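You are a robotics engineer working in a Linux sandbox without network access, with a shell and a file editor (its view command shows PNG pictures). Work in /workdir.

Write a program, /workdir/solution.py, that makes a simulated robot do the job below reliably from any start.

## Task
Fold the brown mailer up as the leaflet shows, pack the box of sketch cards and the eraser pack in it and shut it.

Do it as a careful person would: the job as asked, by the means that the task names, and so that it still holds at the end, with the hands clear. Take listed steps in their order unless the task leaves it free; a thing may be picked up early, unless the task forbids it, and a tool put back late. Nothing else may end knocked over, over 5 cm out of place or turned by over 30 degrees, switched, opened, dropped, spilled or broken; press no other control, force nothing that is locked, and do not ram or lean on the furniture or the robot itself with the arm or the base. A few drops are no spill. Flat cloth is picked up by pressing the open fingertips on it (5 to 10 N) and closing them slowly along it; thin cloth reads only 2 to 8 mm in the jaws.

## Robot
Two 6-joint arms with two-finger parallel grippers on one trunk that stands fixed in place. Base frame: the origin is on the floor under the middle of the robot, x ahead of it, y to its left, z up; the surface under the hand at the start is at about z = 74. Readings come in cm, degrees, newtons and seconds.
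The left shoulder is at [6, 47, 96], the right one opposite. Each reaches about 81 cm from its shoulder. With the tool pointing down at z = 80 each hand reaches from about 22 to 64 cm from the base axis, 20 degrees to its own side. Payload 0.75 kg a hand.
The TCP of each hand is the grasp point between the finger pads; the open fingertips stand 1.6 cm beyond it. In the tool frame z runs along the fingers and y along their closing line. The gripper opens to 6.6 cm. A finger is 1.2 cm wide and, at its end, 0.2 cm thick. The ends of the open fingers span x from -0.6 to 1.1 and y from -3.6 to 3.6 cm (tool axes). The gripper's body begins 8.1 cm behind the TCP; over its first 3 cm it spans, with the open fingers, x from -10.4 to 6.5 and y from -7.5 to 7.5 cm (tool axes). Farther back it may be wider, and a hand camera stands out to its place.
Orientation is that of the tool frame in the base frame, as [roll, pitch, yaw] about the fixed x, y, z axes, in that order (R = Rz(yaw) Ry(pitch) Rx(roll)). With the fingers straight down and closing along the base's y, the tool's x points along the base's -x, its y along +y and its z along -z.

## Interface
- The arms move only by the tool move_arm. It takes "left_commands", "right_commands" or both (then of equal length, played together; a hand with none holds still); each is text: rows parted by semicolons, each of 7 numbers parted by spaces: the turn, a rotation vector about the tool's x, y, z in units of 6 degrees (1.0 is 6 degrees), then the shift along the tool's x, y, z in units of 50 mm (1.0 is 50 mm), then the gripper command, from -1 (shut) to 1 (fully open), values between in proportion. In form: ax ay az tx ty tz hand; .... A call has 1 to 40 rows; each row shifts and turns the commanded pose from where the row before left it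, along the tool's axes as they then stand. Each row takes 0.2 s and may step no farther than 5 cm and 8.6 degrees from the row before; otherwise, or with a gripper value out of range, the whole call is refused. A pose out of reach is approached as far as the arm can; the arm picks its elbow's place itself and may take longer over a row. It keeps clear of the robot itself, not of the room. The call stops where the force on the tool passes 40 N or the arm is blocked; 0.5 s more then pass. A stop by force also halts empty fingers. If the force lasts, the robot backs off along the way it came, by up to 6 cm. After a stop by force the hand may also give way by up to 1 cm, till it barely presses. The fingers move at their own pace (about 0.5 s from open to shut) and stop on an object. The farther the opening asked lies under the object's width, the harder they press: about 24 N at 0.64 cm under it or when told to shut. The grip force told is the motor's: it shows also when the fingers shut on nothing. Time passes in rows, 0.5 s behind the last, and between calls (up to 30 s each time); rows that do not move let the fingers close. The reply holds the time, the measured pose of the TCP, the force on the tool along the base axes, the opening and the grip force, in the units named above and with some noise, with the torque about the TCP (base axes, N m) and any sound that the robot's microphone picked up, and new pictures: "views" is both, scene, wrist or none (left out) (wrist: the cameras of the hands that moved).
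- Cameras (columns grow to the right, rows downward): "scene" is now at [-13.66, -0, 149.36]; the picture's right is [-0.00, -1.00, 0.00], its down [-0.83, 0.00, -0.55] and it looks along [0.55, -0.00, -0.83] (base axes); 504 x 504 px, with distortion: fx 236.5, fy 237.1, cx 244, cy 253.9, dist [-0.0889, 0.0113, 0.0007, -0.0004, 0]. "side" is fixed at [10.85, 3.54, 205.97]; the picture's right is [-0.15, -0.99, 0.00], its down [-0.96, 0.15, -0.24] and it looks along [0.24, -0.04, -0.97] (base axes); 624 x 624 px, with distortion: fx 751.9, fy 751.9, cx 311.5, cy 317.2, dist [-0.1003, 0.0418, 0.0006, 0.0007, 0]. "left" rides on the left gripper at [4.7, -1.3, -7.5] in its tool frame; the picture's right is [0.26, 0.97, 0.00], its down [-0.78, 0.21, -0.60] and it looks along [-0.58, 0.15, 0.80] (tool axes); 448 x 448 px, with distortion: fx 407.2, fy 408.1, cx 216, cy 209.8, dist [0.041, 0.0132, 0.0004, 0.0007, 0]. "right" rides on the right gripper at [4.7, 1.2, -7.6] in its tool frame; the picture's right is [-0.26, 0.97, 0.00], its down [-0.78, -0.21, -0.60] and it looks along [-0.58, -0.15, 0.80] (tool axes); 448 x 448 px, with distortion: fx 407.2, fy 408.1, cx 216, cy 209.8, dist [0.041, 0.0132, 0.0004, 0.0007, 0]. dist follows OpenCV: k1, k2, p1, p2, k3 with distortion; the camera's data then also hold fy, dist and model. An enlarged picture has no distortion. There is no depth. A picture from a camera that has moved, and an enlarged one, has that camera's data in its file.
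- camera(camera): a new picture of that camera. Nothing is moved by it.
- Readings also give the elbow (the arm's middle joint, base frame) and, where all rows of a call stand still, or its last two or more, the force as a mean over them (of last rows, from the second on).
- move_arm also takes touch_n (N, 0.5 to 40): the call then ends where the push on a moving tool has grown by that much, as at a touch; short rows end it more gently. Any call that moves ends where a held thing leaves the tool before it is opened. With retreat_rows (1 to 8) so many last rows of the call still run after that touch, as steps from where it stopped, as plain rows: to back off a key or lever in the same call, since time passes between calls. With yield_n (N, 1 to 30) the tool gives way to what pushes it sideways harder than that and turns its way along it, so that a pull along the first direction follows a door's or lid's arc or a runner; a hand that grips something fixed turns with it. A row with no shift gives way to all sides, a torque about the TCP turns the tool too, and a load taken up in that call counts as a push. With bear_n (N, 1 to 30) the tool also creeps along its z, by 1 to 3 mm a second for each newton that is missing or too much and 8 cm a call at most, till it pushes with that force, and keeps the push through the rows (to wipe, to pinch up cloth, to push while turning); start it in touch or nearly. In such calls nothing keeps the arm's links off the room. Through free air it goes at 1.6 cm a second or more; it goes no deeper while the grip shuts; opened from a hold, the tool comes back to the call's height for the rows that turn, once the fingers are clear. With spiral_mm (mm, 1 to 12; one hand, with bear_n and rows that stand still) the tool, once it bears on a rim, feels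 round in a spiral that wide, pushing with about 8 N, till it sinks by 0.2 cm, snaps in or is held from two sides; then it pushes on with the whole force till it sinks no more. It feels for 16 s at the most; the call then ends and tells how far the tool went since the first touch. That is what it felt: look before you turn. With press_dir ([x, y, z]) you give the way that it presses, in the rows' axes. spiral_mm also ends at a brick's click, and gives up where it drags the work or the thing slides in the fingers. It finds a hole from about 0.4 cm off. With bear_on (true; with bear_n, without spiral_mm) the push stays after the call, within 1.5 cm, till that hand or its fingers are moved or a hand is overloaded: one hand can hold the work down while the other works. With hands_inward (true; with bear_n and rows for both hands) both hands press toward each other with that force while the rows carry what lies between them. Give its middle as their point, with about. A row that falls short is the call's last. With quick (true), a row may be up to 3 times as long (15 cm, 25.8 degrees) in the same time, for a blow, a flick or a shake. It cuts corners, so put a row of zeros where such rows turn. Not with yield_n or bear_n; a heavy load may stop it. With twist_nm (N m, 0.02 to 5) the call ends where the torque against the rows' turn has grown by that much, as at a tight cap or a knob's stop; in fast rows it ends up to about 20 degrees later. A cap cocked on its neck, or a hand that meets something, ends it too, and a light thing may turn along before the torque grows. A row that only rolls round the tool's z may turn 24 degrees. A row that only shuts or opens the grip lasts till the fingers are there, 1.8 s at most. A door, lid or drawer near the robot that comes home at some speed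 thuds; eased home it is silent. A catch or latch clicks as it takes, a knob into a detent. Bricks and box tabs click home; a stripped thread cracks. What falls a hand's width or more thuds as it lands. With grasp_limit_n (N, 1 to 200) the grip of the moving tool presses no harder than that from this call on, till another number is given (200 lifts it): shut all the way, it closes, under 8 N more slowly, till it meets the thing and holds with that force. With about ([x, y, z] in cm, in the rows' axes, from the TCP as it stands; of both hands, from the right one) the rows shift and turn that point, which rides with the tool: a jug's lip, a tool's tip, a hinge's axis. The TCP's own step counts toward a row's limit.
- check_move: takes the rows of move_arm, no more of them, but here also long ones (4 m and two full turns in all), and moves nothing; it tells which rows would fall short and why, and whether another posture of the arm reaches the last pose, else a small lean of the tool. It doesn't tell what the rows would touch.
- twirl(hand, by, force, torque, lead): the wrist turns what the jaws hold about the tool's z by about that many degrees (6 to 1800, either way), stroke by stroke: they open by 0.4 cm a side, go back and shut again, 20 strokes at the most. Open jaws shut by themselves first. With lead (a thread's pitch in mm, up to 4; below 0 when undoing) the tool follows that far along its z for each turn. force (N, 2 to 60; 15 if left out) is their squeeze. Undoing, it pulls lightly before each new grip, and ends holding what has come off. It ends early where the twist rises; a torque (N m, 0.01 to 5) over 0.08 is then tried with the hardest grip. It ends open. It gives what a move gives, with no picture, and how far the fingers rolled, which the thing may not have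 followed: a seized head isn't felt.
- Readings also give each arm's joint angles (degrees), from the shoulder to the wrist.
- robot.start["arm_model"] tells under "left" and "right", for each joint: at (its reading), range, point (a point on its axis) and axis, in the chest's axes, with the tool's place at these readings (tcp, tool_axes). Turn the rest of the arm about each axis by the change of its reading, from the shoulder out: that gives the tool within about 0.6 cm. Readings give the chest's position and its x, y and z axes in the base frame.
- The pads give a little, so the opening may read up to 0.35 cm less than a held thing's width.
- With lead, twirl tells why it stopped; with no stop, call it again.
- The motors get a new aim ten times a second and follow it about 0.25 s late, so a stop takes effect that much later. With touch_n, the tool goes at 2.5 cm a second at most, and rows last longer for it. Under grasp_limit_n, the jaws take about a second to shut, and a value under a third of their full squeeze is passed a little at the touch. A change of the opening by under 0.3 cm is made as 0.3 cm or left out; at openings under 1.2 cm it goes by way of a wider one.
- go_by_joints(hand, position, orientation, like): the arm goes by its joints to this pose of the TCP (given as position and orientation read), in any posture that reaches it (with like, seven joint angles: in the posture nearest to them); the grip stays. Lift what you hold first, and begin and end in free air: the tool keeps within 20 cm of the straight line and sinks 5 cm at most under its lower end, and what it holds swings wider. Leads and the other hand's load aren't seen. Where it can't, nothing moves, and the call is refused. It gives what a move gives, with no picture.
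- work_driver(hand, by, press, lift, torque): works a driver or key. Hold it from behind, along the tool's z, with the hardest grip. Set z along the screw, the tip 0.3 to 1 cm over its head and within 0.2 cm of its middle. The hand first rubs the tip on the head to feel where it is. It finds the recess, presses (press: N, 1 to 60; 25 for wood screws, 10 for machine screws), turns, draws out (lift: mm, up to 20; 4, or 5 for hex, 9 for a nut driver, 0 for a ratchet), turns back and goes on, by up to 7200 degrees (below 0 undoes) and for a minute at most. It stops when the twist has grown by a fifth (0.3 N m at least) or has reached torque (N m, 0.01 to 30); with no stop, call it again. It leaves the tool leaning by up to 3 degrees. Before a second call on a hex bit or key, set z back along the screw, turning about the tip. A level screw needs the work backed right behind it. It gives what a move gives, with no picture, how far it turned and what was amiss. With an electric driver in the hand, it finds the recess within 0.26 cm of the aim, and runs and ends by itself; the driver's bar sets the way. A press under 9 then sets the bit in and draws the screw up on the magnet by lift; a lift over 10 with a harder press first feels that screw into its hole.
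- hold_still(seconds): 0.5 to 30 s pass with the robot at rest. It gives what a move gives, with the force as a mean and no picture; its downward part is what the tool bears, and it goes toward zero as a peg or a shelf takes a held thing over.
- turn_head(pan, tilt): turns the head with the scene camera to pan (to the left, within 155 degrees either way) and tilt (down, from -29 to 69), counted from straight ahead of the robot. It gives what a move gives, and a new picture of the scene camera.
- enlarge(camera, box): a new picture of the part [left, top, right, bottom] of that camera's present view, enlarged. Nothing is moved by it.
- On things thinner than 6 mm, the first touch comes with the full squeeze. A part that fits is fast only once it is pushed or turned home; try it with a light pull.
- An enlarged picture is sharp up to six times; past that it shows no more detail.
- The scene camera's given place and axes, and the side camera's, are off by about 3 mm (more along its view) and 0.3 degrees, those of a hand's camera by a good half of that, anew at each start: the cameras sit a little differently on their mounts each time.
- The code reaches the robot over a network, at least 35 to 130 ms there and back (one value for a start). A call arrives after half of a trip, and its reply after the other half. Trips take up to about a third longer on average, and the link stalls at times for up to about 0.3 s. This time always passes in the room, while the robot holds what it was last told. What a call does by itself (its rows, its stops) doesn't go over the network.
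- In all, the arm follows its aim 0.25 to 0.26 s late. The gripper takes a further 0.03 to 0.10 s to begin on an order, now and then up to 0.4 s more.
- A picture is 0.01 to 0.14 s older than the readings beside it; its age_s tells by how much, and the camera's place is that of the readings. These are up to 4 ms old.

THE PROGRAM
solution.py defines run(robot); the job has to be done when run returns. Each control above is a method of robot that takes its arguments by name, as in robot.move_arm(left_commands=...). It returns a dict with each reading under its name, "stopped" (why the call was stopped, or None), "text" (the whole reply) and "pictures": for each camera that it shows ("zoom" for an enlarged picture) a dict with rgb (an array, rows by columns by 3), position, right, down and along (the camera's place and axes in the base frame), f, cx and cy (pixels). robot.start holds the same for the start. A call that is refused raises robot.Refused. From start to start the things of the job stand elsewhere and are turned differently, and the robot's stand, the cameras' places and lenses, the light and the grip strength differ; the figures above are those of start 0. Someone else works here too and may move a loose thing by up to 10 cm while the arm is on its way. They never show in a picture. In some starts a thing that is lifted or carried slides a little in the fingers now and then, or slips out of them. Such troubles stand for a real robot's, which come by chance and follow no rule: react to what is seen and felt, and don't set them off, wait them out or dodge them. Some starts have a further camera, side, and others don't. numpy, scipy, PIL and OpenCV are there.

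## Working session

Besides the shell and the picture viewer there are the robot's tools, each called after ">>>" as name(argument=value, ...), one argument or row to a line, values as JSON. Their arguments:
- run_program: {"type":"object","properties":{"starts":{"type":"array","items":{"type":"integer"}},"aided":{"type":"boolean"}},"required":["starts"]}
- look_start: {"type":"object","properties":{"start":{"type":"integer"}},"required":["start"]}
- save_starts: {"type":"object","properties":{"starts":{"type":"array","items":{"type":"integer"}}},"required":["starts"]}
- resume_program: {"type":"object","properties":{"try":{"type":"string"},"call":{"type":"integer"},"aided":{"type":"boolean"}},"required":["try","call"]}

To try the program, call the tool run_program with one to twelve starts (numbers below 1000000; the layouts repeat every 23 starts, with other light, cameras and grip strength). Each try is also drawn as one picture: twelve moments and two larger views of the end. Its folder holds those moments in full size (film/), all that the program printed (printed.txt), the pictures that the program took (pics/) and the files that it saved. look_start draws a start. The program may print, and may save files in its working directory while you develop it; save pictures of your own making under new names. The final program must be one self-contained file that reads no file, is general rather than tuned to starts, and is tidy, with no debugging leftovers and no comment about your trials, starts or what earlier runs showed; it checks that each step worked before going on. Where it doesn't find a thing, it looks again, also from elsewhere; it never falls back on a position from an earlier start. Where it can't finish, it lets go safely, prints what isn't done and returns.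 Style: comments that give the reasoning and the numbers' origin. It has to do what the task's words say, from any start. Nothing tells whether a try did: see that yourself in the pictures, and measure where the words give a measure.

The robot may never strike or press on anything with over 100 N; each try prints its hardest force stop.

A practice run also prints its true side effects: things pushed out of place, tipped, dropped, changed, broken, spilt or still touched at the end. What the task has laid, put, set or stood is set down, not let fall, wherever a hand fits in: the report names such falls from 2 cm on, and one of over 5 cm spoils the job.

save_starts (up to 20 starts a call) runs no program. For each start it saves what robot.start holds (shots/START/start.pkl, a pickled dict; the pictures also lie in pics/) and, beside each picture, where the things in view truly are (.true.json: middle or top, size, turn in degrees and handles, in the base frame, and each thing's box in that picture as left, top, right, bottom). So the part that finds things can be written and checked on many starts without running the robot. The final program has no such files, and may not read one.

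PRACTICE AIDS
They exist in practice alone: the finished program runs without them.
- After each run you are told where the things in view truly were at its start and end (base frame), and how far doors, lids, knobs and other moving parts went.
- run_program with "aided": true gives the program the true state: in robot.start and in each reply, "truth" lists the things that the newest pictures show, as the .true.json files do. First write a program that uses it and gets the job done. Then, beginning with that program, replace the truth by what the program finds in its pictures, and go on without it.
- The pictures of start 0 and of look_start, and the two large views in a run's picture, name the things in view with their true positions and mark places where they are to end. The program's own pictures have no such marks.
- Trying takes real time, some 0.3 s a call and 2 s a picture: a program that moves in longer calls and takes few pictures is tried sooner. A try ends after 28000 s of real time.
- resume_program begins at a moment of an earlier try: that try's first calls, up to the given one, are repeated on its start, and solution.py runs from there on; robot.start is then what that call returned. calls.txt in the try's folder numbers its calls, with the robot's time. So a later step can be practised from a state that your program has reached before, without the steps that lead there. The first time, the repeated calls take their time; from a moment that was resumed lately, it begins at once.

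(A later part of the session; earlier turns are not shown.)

```bash
cd /workdir; cat src/f_sight.py src/h_pack.py
```

```text
# ---------------------------------------------------------------------------
# Looking at the room, the mailer and the things to be packed
# ---------------------------------------------------------------------------

class Item:
    """A thing to be packed.

    side is the hand that takes it. tint and brightness, against the table's, tell it from the grey
    robot and the dark blue cup. waits is where it is set aside (x, y, yaw), clear of the hands' ways
    and handy for packing; goes is its place in the tray (u, v).
    """

    def __init__(self, name, size, side, tint, brightness, waits, goes):
        self.name, self.size, self.side = name, np.array(size), side
        self.tint, self.brightness = tint, brightness
        self.waits, self.goes = waits, goes
        self.pose, self.on_edge = None, False
        self.missed_at = None           # where a hand's camera last failed to see it

    def colour(self, view, palette):
        """1 where the view has the thing's tint, -1 where not."""
        return palette.tinted(view, self.tint, 0.62 * norm(self.tint))

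    def shape(self, on_edge):
        return self.size[[0, 2, 1]] if on_edge else self.size


def make_items():
    """They lie side by side in the tray, a finger's room apart, leaving 2.5 cm for each wing and 2 for the flap."""
    return (Item("the box of sketch cards", (9.2, 5.6, 1.8), RIGHT, GREY, 1.05, (50, -38, -25), (1.0, -2.4)),
            Item("the eraser pack", (5.6, 4.0, 1.8), LEFT, BLUE, 0.68, (27.5, 33, 80), (0.35, 3.4)))


# The creases that are fitted together; each group's first one carries the others.
GROUPS = ([[name] + [(name + " ear", s) for s in SIDES] for name in ("back", "front")]
          + [[("outer", s), ("inner", s)] for s in SIDES] + [["lid", "tuck"] + [("wing", s) for s in SIDES]])


class Sight(Setup):
    """Keeps the model true to the pictures."""

    def survey(self):
        """Measure where the table begins, and where the easel to the left and the leaflet behind the work stand."""
        view, palette = self.overview(), self.palettes[HEAD]
        blank = cv2.dilate(view.covered(outlines_of(frames_of(self.M, {}))).astype(np.uint8), np.ones((5, 5))) > 0
        wood = (palette.card(view) > 0) & ~blank
        # The easel and the leaflet's drawings are brown too, and are not to be taken for the mailer later.
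        self.backdrop = view, cv2.dilate(wood.astype(np.uint8), np.ones((4, 4)))

        def least(values, where, out_of_the_way):
            return float(values[where].min()) if where.any() else out_of_the_way

        easel = cv2.morphologyEx(from_above(view, wood), cv2.MORPH_OPEN, np.ones((5, 5))) > 0.5
        easel &= (GRID_X > 30) & (GRID_X < 57) & (GRID_Y > 15)
        self.easel_y = least(GRID_Y, easel, 70.0)
        self.easel_x = least(GRID_X, easel & (GRID_Y < self.easel_y + 8), 85.0)
        white = from_above(view, (palette.tinted(view, GREY) > 0) & (view.bright > 1.2 * palette.bright))
        white = (white * (GRID_Y < self.easel_y)).sum(1) * GRID > 20        # wider than the things to be packed
        self.leaflet_x = least(GRID_X[:, 0], white & (GRID_X[:, 0] > 55), 85.0)
        green = from_above(view, (palette.tinted(view) > 0) & (view.bright > 0.6 * palette.bright))
        self.table_x = least(GRID_X[:, 0], (green * (GRID_Y > 15)).sum(1) * GRID > 12, 0.0)

    def room(self, P):
        """How far the nearest of some points keeps from the easel, the things beside it and the leaflet.

        Each is taken as a box of its size, counted from the easel's near right corner.
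        """
        x, y, z = (P - [self.easel_x, self.easel_y, TABLE]).T
        return min(np.maximum.reduce([-x, x - 13, -y, z - 4.5]).min(),          # the easel's foot
                   np.maximum.reduce([7.5 - x, x - 12, -y, z - 16.5]).min(),    # its board
                   np.maximum.reduce([-13 - x, 9 - y, z - 6.5]).min(),          # the cup before it
                   np.maximum(22 - y, z - 7).min(),                             # what lies farther left
                   (self.leaflet_x + 0.3 * z - P[:, 0]).min())                  # the leaflet leans back

    def card_evidence(self, M, angles, margin=3.5):
        view, palette = self.zoom(np.vstack(outlines_of(frames_of(M, angles))), margin), self.palettes[HEAD]
        return Evidence(view, palette.card(view), palette.clear(view) & ~view.borrowed(*self.backdrop), M[:3, 3])

    def misfit(self, evidence, M, angles):
        """The area of card that shows beside the model, and of table that shows within it, by over 4 mm."""
        view, palette = evidence.view, self.palettes[HEAD]
        covered = view.covered(outlines_of(frames_of(M, angles))).astype(np.uint8)
        slack = np.ones((2 * round(0.4 * evidence.scale) + 1,) * 2)
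        wrong = (cv2.dilate(covered, slack) == 0) & (palette.card(view) > 0) \
            | (cv2.erode(covered, slack) > 0) & (palette.tinted(view) > 0)
        return (wrong & evidence.known).sum() / evidence.scale ** 2

    def stand_aside(self, by):
        """Move the hands outward (or inward) from their parking places, as they may hide something."""
        self.park()
        self.arms.move({s: shifted(self.parked(s), [2, s * by, 5]) for s in SIDES})

    def look(self, creases=()):
        """Measure the mailer's pose and angles anew.

        Where the model does not fit to within half an ear's area, look wider, doubt all creases,
        and at last look with the hands elsewhere.
        """
        M, angles = self.M, self.angles
        for aside in (0, 10):
            if aside:
                self.stand_aside(aside)
            for margin, groups in ((3.5, [creases]), (3.5, [creases]), (16, GROUPS), (3.5, GROUPS)):
                evidence, before = self.card_evidence(M, angles, margin), M
                for group in groups:
                    M, angles = fit_mailer(evidence, M, angles, group)
                if margin < 5 and norm(M[:3, 3] - before[:3, 3]) < 2.5 and self.misfit(evidence, M, angles) < 15:
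                    self.M, self.angles = M, angles
                    return
        raise Trouble("the mailer is not in a shape that is recognised")

    def expect_unmoved(self):
        """Someone may have moved the mailer while the hands were on their way, unless one of them holds it down."""
        if not any(hand.push.any() for hand in self.arms.hands.values()):
            M, gain = fit_pose(self.card_evidence(self.M, self.angles), self.M, self.angles)
            if gain > 10 and (norm(M[:3, 3] - self.M[:3, 3]) > 0.7 or abs(yaw_of(inv(self.M) @ M)) > 3.5):
                raise Trouble("the mailer has been moved")

    def in_tray(self, A):
        u, v, _ = (inv(self.M) @ A)[:3, 3]
        return self.angles["front"] > 60 and abs(u) < HALF_U and abs(v) < HALF_V

    def search_views(self, side):
        """Ever other views of the table, with their cameras: the head's, then a hand's, which sees behind the lid."""
        yield HEAD, self.overview()
        for aside in (10, -9):
            self.stand_aside(aside)
            yield HEAD, self.overview()
        for s in (side, -side):
            for x, y, spin in ((32, 27, 0), (42, 24, -60)):
                way = self.arms[s].swing(pose([x, s * y, TABLE + 30], aim(s, 5, 0, spin)))
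                yield s, self.hand_view(s, self.arms.move({s: way}, free=True, views="wrist"))
            self.park()

    def find(self, item):
        """Note where a thing lies: roughly by its colour in a map of the table, then finely by its edges."""
        for tries, (camera, view) in enumerate(self.search_views(item.side)):
            palette = self.palettes[camera]
            seen = (item.colour(view, palette) > 0) & (view.bright > item.brightness * palette.bright)
            seen = from_above(view, seen, TABLE + item.size[2])
            seen *= (GRID_X > PLATE_X + 3) & (GRID_X < self.leaflet_x - 1.5)
            seen *= (GRID_Y < self.easel_y - 1) | (GRID_X < self.easel_x)
            A, score = seek(seen, [(CORNERS * item.size)[FACES[-1], :2]], range(0, 180, 15))
            # In full view a thing scores 0.6 to 0.9. The tray's walls may hide half of it; a hand can make way.
            if score > (0.25 if tries or self.in_tray(A) else 0.55):
                break
        else:
            raise Trouble("%s was not found" % item.name)
        if camera == HEAD:
            view = self.zoom(A[:3, 3], 12)
        known = palette.clear(view)
        if self.in_tray(A):
            A = shifted(A, CARD * Z)
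            known &= ~view.covered([outlines_of(frames_of(self.M, self.angles))[NAMES.index("front")]])
        evidence = Evidence(view, item.colour(view, palette), known, A[:3, 3])
        fits = [(*fit_box(evidence, moved(A, [0, 0, yaw]), item.shape(on_edge)), on_edge)
                for on_edge in (False, True) for yaw in (0, 60, 120)]
        item.pose, _, item.on_edge = max(fits, key=lambda fit: fit[1] - 4 * fit[2])     # in doubt, it lies flat
        if tries:
            self.park()

    def close_look(self, item):
        """A thing's pose as the hand above it sees it: the open fingers clear the box of cards by only 5 mm."""
        view, palette = self.hand_view(item.side), self.palettes[item.side]
        evidence = Evidence(view, item.colour(view, palette), palette.clear(view), item.pose[:3, 3])
        A, score = fit_box(evidence, item.pose, item.shape(item.on_edge))
        if score > 0.4 * item.shape(item.on_edge)[:2].prod() and norm(A[:3, 3] - item.pose[:3, 3]) < 2 \
                and abs(yaw_of(inv(item.pose) @ A)) < 15:
            return A
        if item.missed_at is not None and norm(item.missed_at - item.pose[:3, 3]) < 0.7:
            return item.pose            # the scene camera has found it there again: a wall hides it from the hand
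        item.missed_at = item.pose[:3, 3]
        raise Trouble("%s is not where it was seen" % item.name)


# ---------------------------------------------------------------------------
# Moving the two things that are to be packed
# ---------------------------------------------------------------------------

# The outermost corners of a hand, from its fingertips: the fingers' rail, the two cameras and the wrist.
BODY = np.array([(x, y * way, z) for way in SIDES for x, y, z in (
    (1.9, 7.5, -8.9), (-1.9, 7.5, -8.9), (-10.5, 2.2, -11.2), (-11.7, 2.2, -13.7), (6.4, 2.4, -9.8),
    (0, 3.8, -16), (3.8 * way, 0, -22), (0, 3.8, -22))])
WRIST = 21.55                           # from the fingertips to the wrist's axis, by the arm model
REACH = 58.5                            # from a shoulder to its wrist, short of a stretched elbow
PACKING_LEAN = -14                      # keeps the hand's camera off the open lid
CARRY = 1.2                             # things travel so low that a slip does no harm


def fingers(opening):
    """The outer corners of the fingers: at their tips, and where they are thickest."""
    return np.array([(x, (y + opening / 2) * way, z) for way in SIDES for x, y, z in (
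        (0, 0.2, 0), (2, 2.4, -5.3), (-2.3, 2.4, -5.3))])


def item_grip(yaw, lean):
    """The hand's pose in the frame of a thing on the table; it takes it 0.8 cm above the table."""
    return pose([0, 0, 0.8], turn(Z, yaw) @ aim(LEFT, 0, lean, 180))


def viewpoint(T):
    """From here the hand's camera has in view what the fingers are to touch at T."""
    return T @ pose([1.5, 0, -5])


def toppling(A, toward):
    """The drag on the top of a thing that stands on its edge at A which lays it flat."""
    return 3 * A[:3, 1] * np.sign(A[:3, 1] @ toward)


class Pack(Fold):
    """Takes the things out of the blank's way, and later into the tray."""

    def leeway(self, side, poses, opening=OPEN):
        """How well a hand can follow the poses: the least of its margins, each about in cm."""
        hand = self.arms[side]
        q = hand.posture(poses[0])
        least = np.inf
        for T in poses:
            if any(norm((T - B)[:3, 3]) < 4 and norm(turn_vector(T[:3, :3].T @ B[:3, :3])) < 10 for B in hand.barred):
                return 0.0
            q = hand.inverse(T, q)
            P, F, wrist = apply(T, BODY), apply(T, fingers(opening)), apply(T, -WRIST * Z)
            forearm = wrist + 10 * unit(hand.points[1] + 30 * Z - wrist) - 3 * Z
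            u, v, w = apply(inv(self.M), P).T
            height = 22 if self.angles["back"] > 10 else 0                          # of the open lid
            least = min(least, np.minimum(q - hand.limits[:, 0], hand.limits[:, 1] - q).min() / 4,
                        q[4] / 4 - 1,                                               # a straight wrist flips over
                        REACH + 1.5 - norm(wrist - hand.points[1]),
                        P[:, 2].min() - TABLE - 1,
                        np.maximum(P[:, 0] - PLATE_X, P[:, 2] - PLATE_TOP).min() + 0.8,
                        np.maximum(F[:, 0] - PLATE_X, F[:, 2] - PLATE_TOP).min(),
                        np.hypot(P[:, 0] - 6, np.abs(P[:, 1]) - 47).min() - 8,      # the arms' own feet
                        self.room(np.vstack([P, F, forearm])) + 0.5,
                        np.maximum.reduce([np.abs(u - HALF_U) - 2, np.abs(v) - 13, w - height]).min())
        return least

    def carry_way(self, A, B, yaw):
        """A thing's poses from A to B, turning by yaw; it first goes sideways where the easel is in the way."""
        corner = np.array([self.easel_x - 9, self.easel_y - 10])
        a, b = A[:2, 3], B[:2, 3]
        round_easel = a[0] > corner[0] > b[0] and np.interp(self.easel_x, (b[0], a[0]), (b[1], a[1])) > corner[1] + 3
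        via = np.array([corner[0], min(a[1], corner[1] + 3)]) if round_easel else (a + b) / 2
        # The turn comes late, away from whatever stands where the thing lay.
        return [flat_pose(*blend(f, [(0, *a), (0.4, *via), (0.8, *b)]), TABLE + CARRY,
                          yaw_of(A) + yaw * max(0, (f - 0.3) / 0.7)) for f in np.linspace(0, 1, 11)]

    def on_wall(self, T):
        """Whether the open fingers, on their way down to T, would meet the tray's walls."""
        u, v, _ = np.abs(apply(inv(self.M) @ T, fingers(OPEN))).T
        return bool(self.latched) and np.maximum(u - HALF_U, v - HALF_V).min() < 0.5

    def plan(self, item, B, grips, packing=False):
        """The best grip and way to take a thing to B; None if there is none.

        Either end may be ahead; unless it is for packing, the thing may also arrive slewed.
        """
        A, best = item.pose, (np.inf, None)
        for yaw, lean in grips:
            G = item_grip(yaw, lean)
            T = A @ G
            if self.on_wall(T) or self.leeway(item.side, [shifted(viewpoint(T), 5 * Z), viewpoint(T), T]) < 1.5:
                continue
            for slew in (0,) if packing else (0, 45, -45, 90):
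                least = (yaw_of(B) + slew - yaw_of(A) + 90) % 180 - 90
                for turned in (least, least - 180, least + 180):
                    way = self.carry_way(A, B, turned)
                    cost = abs(turned) / 60 + abs(lean) / 10 + abs(slew) / 4 + 0.5 * (yaw % 180 > 0)
                    if packing and (way[-1] @ G)[:3, 0] @ B[:3, 0] < 0:
                        continue            # the hand fits into the tray only the one way round
                    if not packing and norm(A[:2, 3] - B[:2, 3]) < 3 and abs(turned) < 15:
                        continue            # this would change nothing
                    if cost < best[0]:
                        margin = min(self.leeway(item.side, [W @ G for W in way]),
                                     self.room(np.vstack([apply(W, CORNERS * item.size) for W in way[1:]])) + 1)
                        cost += 3 * max(0, 3.5 - margin)
                        if margin > 1.5 and cost < best[0]:
                            best = cost, (G, way)
        return best[1]

    def pick(self, item, G):
        """Take a thing with the grip G; on the way down, the hand's sideways miss is made good."""
        side, hand = item.side, self.arms[item.side]
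        self.come({side: [shifted(viewpoint(item.pose @ G), 5 * Z), viewpoint(item.pose @ G)]}, OPEN)
        T = self.close_look(item) @ G
        self.arms.move({side: [shifted(T, 3.5 * Z), shifted(T, 1.8 * Z)]}, speed=0.8, rest=1)
        T = shifted(T, hand.lag * [1, 1, 0])
        self.arms.move({side: [shifted(T, 1.5 * Z), T]}, speed=0.5, rest=1)
        if hand.lag[2] < -0.5:
            raise Trouble("a finger came down on %s" % item.name)
        self.arms.move({}, grip={side: 0}, grasp_limit_n=12)        # light cartons: half the full squeeze
        self.held_width = item.size[1] if abs(G[1, 1]) > 0.5 else item.size[0]
        self.expect_held(item)
        self.arms.carrying = side

    def expect_held(self, item):
        """The pads give by up to 0.35 cm."""
        if abs(self.arms[item.side].width - self.held_width) > 0.45:
            self.arms.carrying = None
            raise Trouble("%s is not in the fingers" % item.name)

    def put(self, item, T, spare=OPEN):
        """Set a held thing down with the hand at T, open the fingers by spare, and go."""
        side = item.side
        self.arms.move({side: [T, T]}, push={side: [0 * Z, -2 * Z]}, speed=0.5, rest=1)
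        self.arms.carrying = None
        self.arms.move({}, grip={side: min(OPEN, self.arms[side].width + spare)}, push={side: 0 * Z},
                       grasp_limit_n=200, rest=2)
        self.leave({side: [T @ pose(-2.5 * Z), T @ pose(-11 * Z)]})

    def slide(self, item, by):
        """Drag a thing that cannot be taken, with the shut fingertips on its top."""
        side, top = item.side, apply(item.pose, item.shape(item.on_edge)[2] * Z)
        away = np.degrees(np.arctan2(*(top - self.arms[side].points[1])[1::-1]))

        def way(R):
            T = pose(top, R)
            return [shifted(viewpoint(T), 4 * Z), viewpoint(T), T, shifted(T, by)]

        ways = [way(turn(Z, away + bearing) @ aim(side, 0, -lean, spin))
                for lean in (0, 15, -15, 28, 40) for bearing in (0, -25, 25) for spin in (0, 90, 180, -90)]
        margins = [min(3.0, self.leeway(side, poses, 0)) for poses in ways]
        if max(margins) < 1:
            raise Trouble("%s is out of reach" % item.name)
        *above, first, last = ways[int(np.argmax(margins))]
        self.come({side: above}, 0)
        self.close_look(item)
        self.arms.move({side: [shifted(first, 0.5 * Z), first, first]}, push={side: [0 * Z, 0 * Z, -5 * Z]}, speed=0.6)
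        self.arms.move({side: last}, speed=0.6)
        self.unhold(side)

    def slide_inside(self, item):
        """Drag a thing that lies amiss in the tray to its place; the other hand keeps the tray from going along."""
        A = inv(self.M) @ item.pose
        side, by = LEFT if A[1, 3] > 0 else RIGHT, [*item.goes, CARD] - A[:3, 3]
        if item.on_edge:
            by = toppling(A, -A[:3, 3])
        first = pose(apply(A, item.shape(item.on_edge)[2] * Z), aim(side, 15, -16, 90))     # clear of lid and walls
        self.hold_rim(-side, -2, 8.95)
        self.hold(side, self.M @ first, force=5)
        self.arms.move({side: self.M @ shifted(first, by)}, speed=0.6)
        self.unhold(side)
        self.unhold(-side)

    def waiting_place(self, item):
        """Where a thing is out of the way of the blank and the hands, and handy for packing."""
        x, y, yaw = item.waits
        outline = np.vstack(outlines_of(frames_of(self.M, self.angles)))
        beside = item.side * outline[np.abs(outline[:, 0] - x) < 8, 1]
        y = item.side * max(item.side * (y + self.lane), beside.max(initial=0) + 5.5)
        return flat_pose(max(x, self.table_x + 4), y, TABLE, yaw)

    def set_aside(self, item):
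        """Take a thing to its waiting place, or first get it to where and how it can be taken."""
        at = item.pose[:3, 3]
        by_tray = self.latched and norm(at - self.M[:3, 3]) < 18
        # It has more room away from the tray, or else toward the middle of the hand's range.
        freer = unit(at - self.M[:3, 3] if by_tray else [40, item.side * 16, TABLE] - at)
        if item.on_edge:
            return self.slide(item, toppling(item.pose, freer))
        yaws = range(0, 360, 90 if item.size[0] < OPEN - 0.6 else 180)
        grips = [(yaw, lean) for yaw in yaws for lean in (0, -15, 15, -30, 30)]
        plan = self.plan(item, self.waiting_place(item), grips)
        if plan is None:
            return self.slide(item, 7 * freer)
        G, way = plan
        self.pick(item, G)
        self.arms.move({item.side: [W @ G for W in way]}, speed=2)
        self.expect_held(item)
        self.put(item, shifted(way[-1] @ G, -CARRY * Z))

    def pack(self, item):
        """Carry a thing low to the side of the tray, over its wall, and down to its floor."""
        side, inside = item.side, self.M @ pose([*item.goes, CARD])
        if self.in_tray(item.pose):
            return self.slide_inside(item)
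        grips = [(0, PACKING_LEAN), (180, PACKING_LEAN)]
        plan = None if item.on_edge else self.plan(item, self.M @ pose([-2, side * 17, 0]), grips, packing=True)
        if plan is None:
            return self.set_aside(item)
        G, way = plan
        beside, inside = way[-1] @ G, inside @ item_grip(0, PACKING_LEAN)
        entry = shifted(inside, self.along(side, 0.2 - item.goes[0], 0, 0))       # midway between front wall and lid
        over = [shifted(beside, (6.7 - CARRY) * Z), shifted(entry, 6.5 * Z), shifted(entry, 5.8 * Z)]
        self.pick(item, G)
        self.arms.move({side: [W @ G for W in way]}, speed=2)
        self.expect_held(item)
        self.expect_unmoved()
        self.arms.move({side: over + [shifted(entry, 3 * Z), shifted(inside, 1.5 * Z)]}, speed=1.3)
        self.expect_held(item)
        if self.arms[side].lag[2] < -1.3:           # it has come down on a wall
            self.arms.move({side: over[::-1] + [beside]}, speed=1.5)
            raise Trouble("%s did not go in" % item.name)
        self.put(item, inside, spare=0.7)           # the open fingers have little room between the walls
```

```bash
cd /workdir; cat src/i_lid.py src/j_job.py src/z_run.py; cat dev/mk.sh dev/final.sh dev/brief.sh; ls dev
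```

```text
# ---------------------------------------------------------------------------
# Shutting the lid. Wings and tuck flap are bent no more than needed, since it
# is their spring against the walls that keeps the lid down.
# ---------------------------------------------------------------------------

def leaning(back):
    """A left hand whose fingers close along u; it leans out, away from the hand that holds the box."""
    return turn(Y, back) @ aim(LEFT, np.interp(back, (-25, 0), (14, 24)), 0, -90)


class Lid(Pack):
    """Folds the tuck flap and the wings, and shuts the lid."""

    def bend_flap(self, side):
        """Pinch the tuck flap by its end and turn it in; from 118 degrees it springs back to half of that."""
        first, peak = self.angles["tuck"], 118

        @noted(self, lambda bend: {"tuck": bend})
        def at(bend):
            F = panel_frames({**self.angles, "tuck": bend})["tuck"]
            return self.M @ mirrored(side, F @ pose([TUCK_U + 2.5, 6.0, CARD / 2], edgewise(1, 35)))

        self.hold_rim(-side, -2, 8.95)
        self.come({side: [at(first) @ pose(-7 * Z), at(first) @ pose(-4 * Z)]}, 3.5)
        self.arms.move({side: at(first)}, speed=1.2)
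        self.pinch(side)
        self.arms.move({side: [at(b) for b in steps(first, peak) + steps(peak, 58)]}, speed=0.8)
        self.arms.move({}, grip={side: 3}, rest=1)
        self.leave({side: [at(58) @ pose(-7 * Z)]})
        self.unhold(-side)
        self.angles["tuck"] = 57

    def wings_in(self, goal):
        """Pinch both wings, turn them in and lower the lid by them, till the side walls keep them in.

        At a lid angle of 58 degrees the fingers are just above the walls; let go, the lid rises to about 30.
        """
        wing, lid, low = ("wing", LEFT), self.angles["lid"], 58
        bent = {s: self.angles["wing", s] for s in SIDES}

        @noted(self, lambda side, bend, lid: {("wing", side): bend, "lid": lid})
        def at(side, bend, lid):
            tip = folded(wing, {**self.angles, "lid": lid, wing: bend}, 18.7, WING_V + 3.0)
            F = panel_frames({**self.angles, "lid": lid, wing: min(bend, 85)})[wing]      # the hands must not meet
            return self.M @ mirrored(side, pose(tip, F[:3, :3] @ edgewise(-1, -53 - 0.25 * lid)))

        self.come({s: [at(s, bent[s], lid) @ pose(-7 * Z), at(s, bent[s], lid) @ pose(-4 * Z)] for s in SIDES}, 3.5)
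        self.arms.move({s: at(s, bent[s], lid) for s in SIDES}, speed=1.2)
        self.pinch(*SIDES)
        self.M = goal           # the wrists need room between the box and the robot
        self.arms.move({s: at(s, bent[s], 0) for s in SIDES}, speed=0.6)
        self.arms.move({s: [at(s, b, 0) for b in np.linspace(bent[s], 92, 11)] for s in SIDES}, speed=0.6)
        self.expect_card(*SIDES)
        lids = steps(0, low)
        # The lid's crease resists more the farther it is bent.
        loads = [-np.interp(a, (0, 20, 50), (0, 2, 4)) * self.along(LEFT, cos(a + 22), 0, sin(a + 22)) for a in lids]
        self.arms.move({s: [at(s, 92, a) for a in lids] for s in SIDES}, push={s: loads for s in SIDES}, speed=0.6)
        self.robot.hold_still(seconds=SET_TIME)
        self.arms.move({}, push={s: 0 * Z for s in SIDES})
        self.arms.move({}, grip={s: 1.6 for s in SIDES}, rest=1)
        out = {s: at(s, 92, low) @ pose(-3.5 * Z) for s in SIDES}
        self.leave({s: [out[s], shifted(out[s], self.along(s, 0, 6, 2))] for s in SIDES})
        self.angles.update({"lid": 30, "tuck": 48, **{("wing", s): 79 for s in SIDES}})

    def spots(self, lid, bend, radius):
        """Where the two fingers touch the outer faces of lid and flap."""
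        angles = {**self.angles, "lid": lid, "tuck": bend}
        return folded("lid", angles, TUCK_U - 3, 2, -CARD / 2), folded("tuck", angles, TUCK_U + radius, 2, -CARD / 2)

    def on_lid(self, side, lid, opening=5.5):
        """The hand with one finger on the lid and the other clear in front of the box."""
        T = pose(self.spots(lid, 90, 3)[0], leaning(np.interp(lid, (73, 80, 90), (-22, -15, -12))))
        return self.M @ mirrored(side, finger(T, opening, X))

    def tuck_in(self, side):
        """Take the corner between lid and flap in the fingers, steer the flap behind the front wall and press down.

        The flap's tip passes the wall's top at a lid angle of 67 degrees, and has to be bent by 101 then;
        a bend of 118 leaves the finger 1 cm to spare.
        """
        lid, bend, hand = self.angles["lid"], self.angles["tuck"], self.arms[side]
        level = max(52, lid)            # here the flap still swings clear of the wall
        trim = np.zeros(3)

        def gap(*state):
            return min(6.2, norm(np.subtract(*self.spots(*state))))

        @noted(self, lambda lid, bend, radius: {"lid": lid, "tuck": bend})
        def at(*state):
            A, B = self.spots(*state)
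            lean = min(np.interp(state[0], (30, 52), (-6, 4)), np.degrees(np.arctan2(B[2] - A[2], A[0] - B[0])))
            return shifted(self.M @ mirrored(side, finger(pose(B, leaning(lean)), gap(*state), -X)), trim)

        def go(states, inward, down):
            """The creases' resistance varies, so the hand's miss is made good in the next move."""
            self.arms.move({side: [at(*p) for p in states]}, grip={side: [gap(*p) for p in states]},
                           push={side: self.along(side, inward, 0, -down)}, speed=0.5)
            self.expect_at(side, within=2)
            trim[:] = np.clip(hand.lag, [0, 0, -0.3], [0.8, 0, 1.2])

        start = at(lid, bend, 1.2)
        self.come({side: [shifted(start, 3.5 * Z), shifted(start, 1.2 * Z)]}, gap(lid, bend, 1.2))
        self.arms.move({side: [start, start]}, push={side: [0 * Z, -3 * Z]}, speed=0.5)
        go([(a, bend + 25, 1.2) for a in steps(lid, level, 7)], 0, 3)       # the finger's push bends the flap on
        level = min(62, level + 7 * trim[2])        # a hand that is 1 cm low has the lid 7 degrees farther down
        self.angles.update({"lid": level, "tuck": bend + 18, **{("wing", s): 88 for s in SIDES}})
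        # Only now is the lid low enough for the other hand; the box may have slid by 1 cm meanwhile.
        self.hold_rim(-side, -0.5, 9.15)
        self.M, _ = fit_mailer(self.card_evidence(self.M, self.angles), self.M, self.angles, ())
        go([(level, bend + 22, 2.4), (level, bend + 22, 3.4)], 0, 2)
        go([(level, b, 3.4) for b in steps(bend + 22, 118, 8)], 1.8, 2)
        go([(a, 118, 3.4) for a in steps(level, 64, 5)], 1, 3.5)
        go([(a, 114, 3.4) for a in steps(64, 73, 4)], 0, 5.5)
        # The flap's finger rises before it opens, or it would catch on the front wall.
        self.arms.move({side: [shifted(self.on_lid(side, 73, opening), trim * Z) for opening in (3.8, 5.5)]},
                       grip={side: [3.8, 5.5]}, speed=0.5)
        self.press_lid(side, 73)
        self.unhold(-side)
        self.unhold(side)

    def press_lid(self, side, first):
        """Press the lid home from the angle first, and keep it there till its crease has set."""
        lids = steps(first, 90, 6)
        self.arms.move({side: [self.on_lid(side, a) for a in lids]}, speed=0.4, rest=2,
                       push={side: [-np.interp(a, (80, 90), (5, 9)) * Z for a in lids]})
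        self.angles.update({"lid": 90, "tuck": 90})
        self.expect_at(side, within=1.3)
        self.robot.hold_still(seconds=SET_TIME)

    def raise_lid(self, side):
        """The flap has come down outside the front wall: hook the shut fingers under its edge and lift the lid by it.

        The flap straightens under the load; the wings' friction keeps the lid where it is left.
        """
        top, R = 46, aim(side, 50, 0, 0)

        @noted(self, lambda lid, *more: {"lid": lid, "tuck": 10})
        def at(lid, v=5.5):
            """Leaning as they do, the fingers meet the flap's edge 2.5 cm above their tips."""
            u, _, w = folded("tuck", {**self.angles, "lid": lid, "tuck": 10}, TUCK_U + 2.4, 0)
            return self.place(side, u, v, w - 2.5, R)

        under = self.place(side, -HALF_U - 2, 5.5, 2.5, R)
        self.hold_rim(-side, -0.5, 9.15)
        self.come({side: [shifted(under, self.along(side, 0, 7, 9)), shifted(under, self.along(side, 0, 5, 1))]}, 0)
        self.arms.move({side: [under] + [at(a) for a in steps(max(80, self.angles["lid"]), top, 7)]}, speed=0.6)
        self.leave({side: [at(top + 12, 10), at(top + 12, 13)]}, speed=1.5)
        self.unhold(-side)
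        self.angles.update({"lid": top + 4, "tuck": 45})

    def press_again(self, side):
        """The flap is in, but the lid stands proud."""
        start = self.on_lid(side, self.angles["lid"])
        self.come({side: [shifted(start, 5 * Z), shifted(start, 1.2 * Z)]}, 5.5)
        self.press_lid(side, self.angles["lid"])
        self.unhold(side)


# ---------------------------------------------------------------------------
# The job, in the leaflet's order
# ---------------------------------------------------------------------------

WORK_X = 39.5           # here the hands clear both the robot's plate and the easel
SHUTTING_PLACE = flat_pose(47.5, -1.5, TABLE, 0)        # leaves the wrists room between the box and the robot


class Job(Lid):
    """Chooses each step by the shape that the mailer is seen in."""

    def until(self, done, step, creases=(), tries=7):
        """Repeat a step till a new look shows it done; creases are those that it may have moved."""
        for _ in range(tries):
            if done():
                return
            try:
                step()
            except Trouble as trouble:
                print("Looking again, as %s." % trouble)
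                self.withdraw()
            self.look(creases)
        if not done():
            raise Trouble("a step did not work in %d tries" % tries)

    def station(self, x):
        """The mailer square to the robot, at the distance x."""
        return flat_pose(x, self.lane, TABLE, 0)

    def bring(self, goal):
        """Get the mailer square to the robot, where both hands have room; tells whether it had to be moved."""
        def there():
            """After an arm has run out of room, the first check allows only about what a drag leaves."""
            shift, slew = (0.8, 2.5) if self.arms.cramped else (1.6, 4.5)
            self.arms.cramped = False
            return norm(self.M[:3, 3] - goal[:3, 3]) < shift and abs(yaw_of(self.M)) < slew

        before = self.M
        self.until(there, lambda: self.drag(goal), tries=4)
        return self.M is not before

    def clear_away(self, item):
        def waits():
            self.find(item)
            A, B = item.pose, self.waiting_place(item)
            return norm(A[:2, 3] - B[:2, 3]) < 3 and not item.on_edge

        self.until(waits, lambda: self.set_aside(item))

    def stand_wall(self, name, x, then):
        """Raise a wall at the station x and set it at the station then; both hands can take it from 55 degrees on."""
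        def step():
            self.bring(self.station(x if self.angles[name] < 50 or abs(self.M[0, 3] - then) > 2 else then))
            if self.angles[name] >= 55:
                return self.set_wall(name, self.station(then))
            if self.angles[name] < 6:
                self.pry_ear(RIGHT, name)
            self.raise_wall(RIGHT, name)

        self.until(lambda: self.angles[name] > 85, step, [name] + [(name + " ear", s) for s in SIDES])

    def fold_ears(self, side):
        def open_ears():
            return [name for name in END if self.angles[name + " ear", side] < 78]

        def step():
            self.bring(self.station(WORK_X))
            self.hold_floor(-side)
            for name in open_ears():
                self.fold_ear(side, name)
            self.unhold(-side)

        self.until(lambda: not open_ears(), step, [(name + " ear", side) for name in END])

    def lock_side(self, side):
        """From 27 degrees on, a side wall's edge is high enough for the hand that rolls it."""
        def step():
            self.bring(self.station(WORK_X))
            (self.lift_side if self.angles["outer", side] < 27 else self.roll_side)(side)

        self.until(lambda: self.locked(side) and self.angles["rim", side] + self.angles["inner", side] > 165,
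                   step, [("outer", side), ("inner", side)])

    def pack_item(self, item):
        def packed():
            self.find(item)
            u, v, _ = apply(inv(self.M) @ item.pose, CORNERS * item.size).T
            # It has to lie flat, and clear of where the wings and the flap come down.
            return not item.on_edge and np.abs(v).max() < 8.0 and -4.8 < u.min() and u.max() < 6.4

        def step():
            if self.bring(self.station(WORK_X)):
                self.find(item)         # it may have gone along
            self.pack(item)

        self.until(packed, step)

    def shut(self):
        def wings_held():
            return self.angles["lid"] > 18 and min(self.angles["wing", s] for s in SIDES) > 65

        def flap_inside():
            u, _, w = folded("tuck", self.angles, 27.3, 0)      # its tip
            return u > -HALF_U - 0.6 and w < 4.8

        def step():
            if flap_inside():
                self.press_again(RIGHT)
            elif wings_held():
                self.bring(SHUTTING_PLACE)
                # Beyond 62 degrees the flap can no longer swing in over the front wall.
                (self.raise_lid if self.angles["lid"] > 62 else self.tuck_in)(RIGHT)
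            elif self.angles["tuck"] < 35:
                self.bring(self.station(WORK_X))
                self.bend_flap(RIGHT)
            else:
                if norm(self.M[:3, 3] - SHUTTING_PLACE[:3, 3]) > 2:
                    self.bring(self.station(WORK_X))
                self.wings_in(SHUTTING_PLACE)

        self.until(lambda: self.angles["lid"] > 87 and flap_inside(), step,
                   ["lid", "tuck"] + [("wing", s) for s in SIDES], tries=9)

    def prepare(self):
        self.calibrate()
        self.survey()
        # The work stays on the robot's middle line, or right of it where the easel stands near.
        self.lane = float(np.clip(self.easel_y - 34, -5.5, 0))
        self.first_x = float(np.clip(self.M[0, 3] + 1, 32.5, 34))       # the flat lid must stop short of the leaflet

    def stages(self):
        """The things are first taken out of the way: they lie where the hands have to work."""
        items = make_items()
        return ([("finding the mailer", self.prepare)]
                + [("setting %s aside" % item.name, partial(self.clear_away, item)) for item in items]
                + [("standing the back wall up", lambda: self.stand_wall("back", self.first_x, 35.5)),
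                   ("standing the front wall up", lambda: self.stand_wall("front", WORK_X, WORK_X))]
                + [("folding the %s ears in" % NAME[s], partial(self.fold_ears, s)) for s in SIDES]
                + [("rolling the %s wall in" % NAME[s], partial(self.lock_side, s)) for s in SIDES]
                + [("packing %s" % item.name, partial(self.pack_item, item)) for item in items]
                + [("shutting the lid", self.shut)])


def run(robot):
    job = Job(robot)
    stages = job.stages()
    for k, (_, stage) in enumerate(stages):
        try:
            stage()
        except Exception as trouble:        # whatever it is, the hands have to let go and get clear
                job.withdraw()
            print("Stopped, as %s. Not done: %s." % (trouble, "; ".join(what for what, _ in stages[k:])))
            return
    print("The mailer is folded, packed and shut.")
#!/bin/bash
# build a development solution.py from src/*, the harness and the experiment on stdin
cd /workdir; cat src/[a-y]_*.py dev/harness.py - > solution.py; python3 -m py_compile solution.py; rm -rf __pycache__
#!/bin/bash
# build the final solution.py
cd /workdir; cat src/*.py | grep -v '^ *@noted(' > solution.py; python3 -m py_compile solution.py; rm -rf __pycache__
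awk 'length>120{print FNR": "length}' solution.py; wc -l solution.py
#!/bin/bash
# brief.sh NNN : troubles, and looks that are far off the truth or fit badly
cd /workdir; python3 - "$1" <<'PY'
import sys,glob,re
for d in sorted(glob.glob('runs/%s_*'%sys.argv[1])):
    L=open(d+'/log.txt').read().split('\n'); out=[]; st=''; looks=0
    for k,l in enumerate(L):
        if l.startswith('===='): st=l.split()[-1]; looks=0
        if l.startswith('M '): print('==',d[5:],l)
        if l.startswith(('!!','UNMOVED')): print('  s'+st,l[:150],'<',L[k-1].strip()[:110] if 'done' not in l else '')
        if l.startswith('LOOK'):
            looks+=1
            m=re.search(r'err \((\S+) (\S+) (\S+)\)',l); mis=eval(re.search(r'misfit (\[.*?\])',l).group(1))
            far=[x for x in re.findall(r'(\w+)=(-?\d+)/(-?\d+)',l) if abs(int(x[1])-int(x[2]))>12 and not(st=='11' and x[0][:2] in('Wg','In','FE','BE') and looks>2)]
            if m and (max(abs(float(m.group(1))),abs(float(m.group(2))))>.45 or abs(float(m.group(3)))>1.5) or len(mis)!=1 or mis[0]>10 or far or looks>{'3':4,'4':3,'5':1,'6':1,'7':2,'8':2,'9':1,'10':1,'11':3}.get(st,2): print('  s'+st,l[:170])
PY
an1.py
an2.py
an3.py
an4.py
an5.py
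brief.sh
cal.pkl
data.py
dry.py
dry_all.py
exp_lid.py
exp_pack.py
exp_shut.py
fake.py
final.sh
flatfit.py
harness.py
layouts.py
lib0.py
lib1.py
lid.sh
log.sh
mk.sh
model.py
mont.py
plan.py
rect.py
show.py
sub.py
vt.py
```

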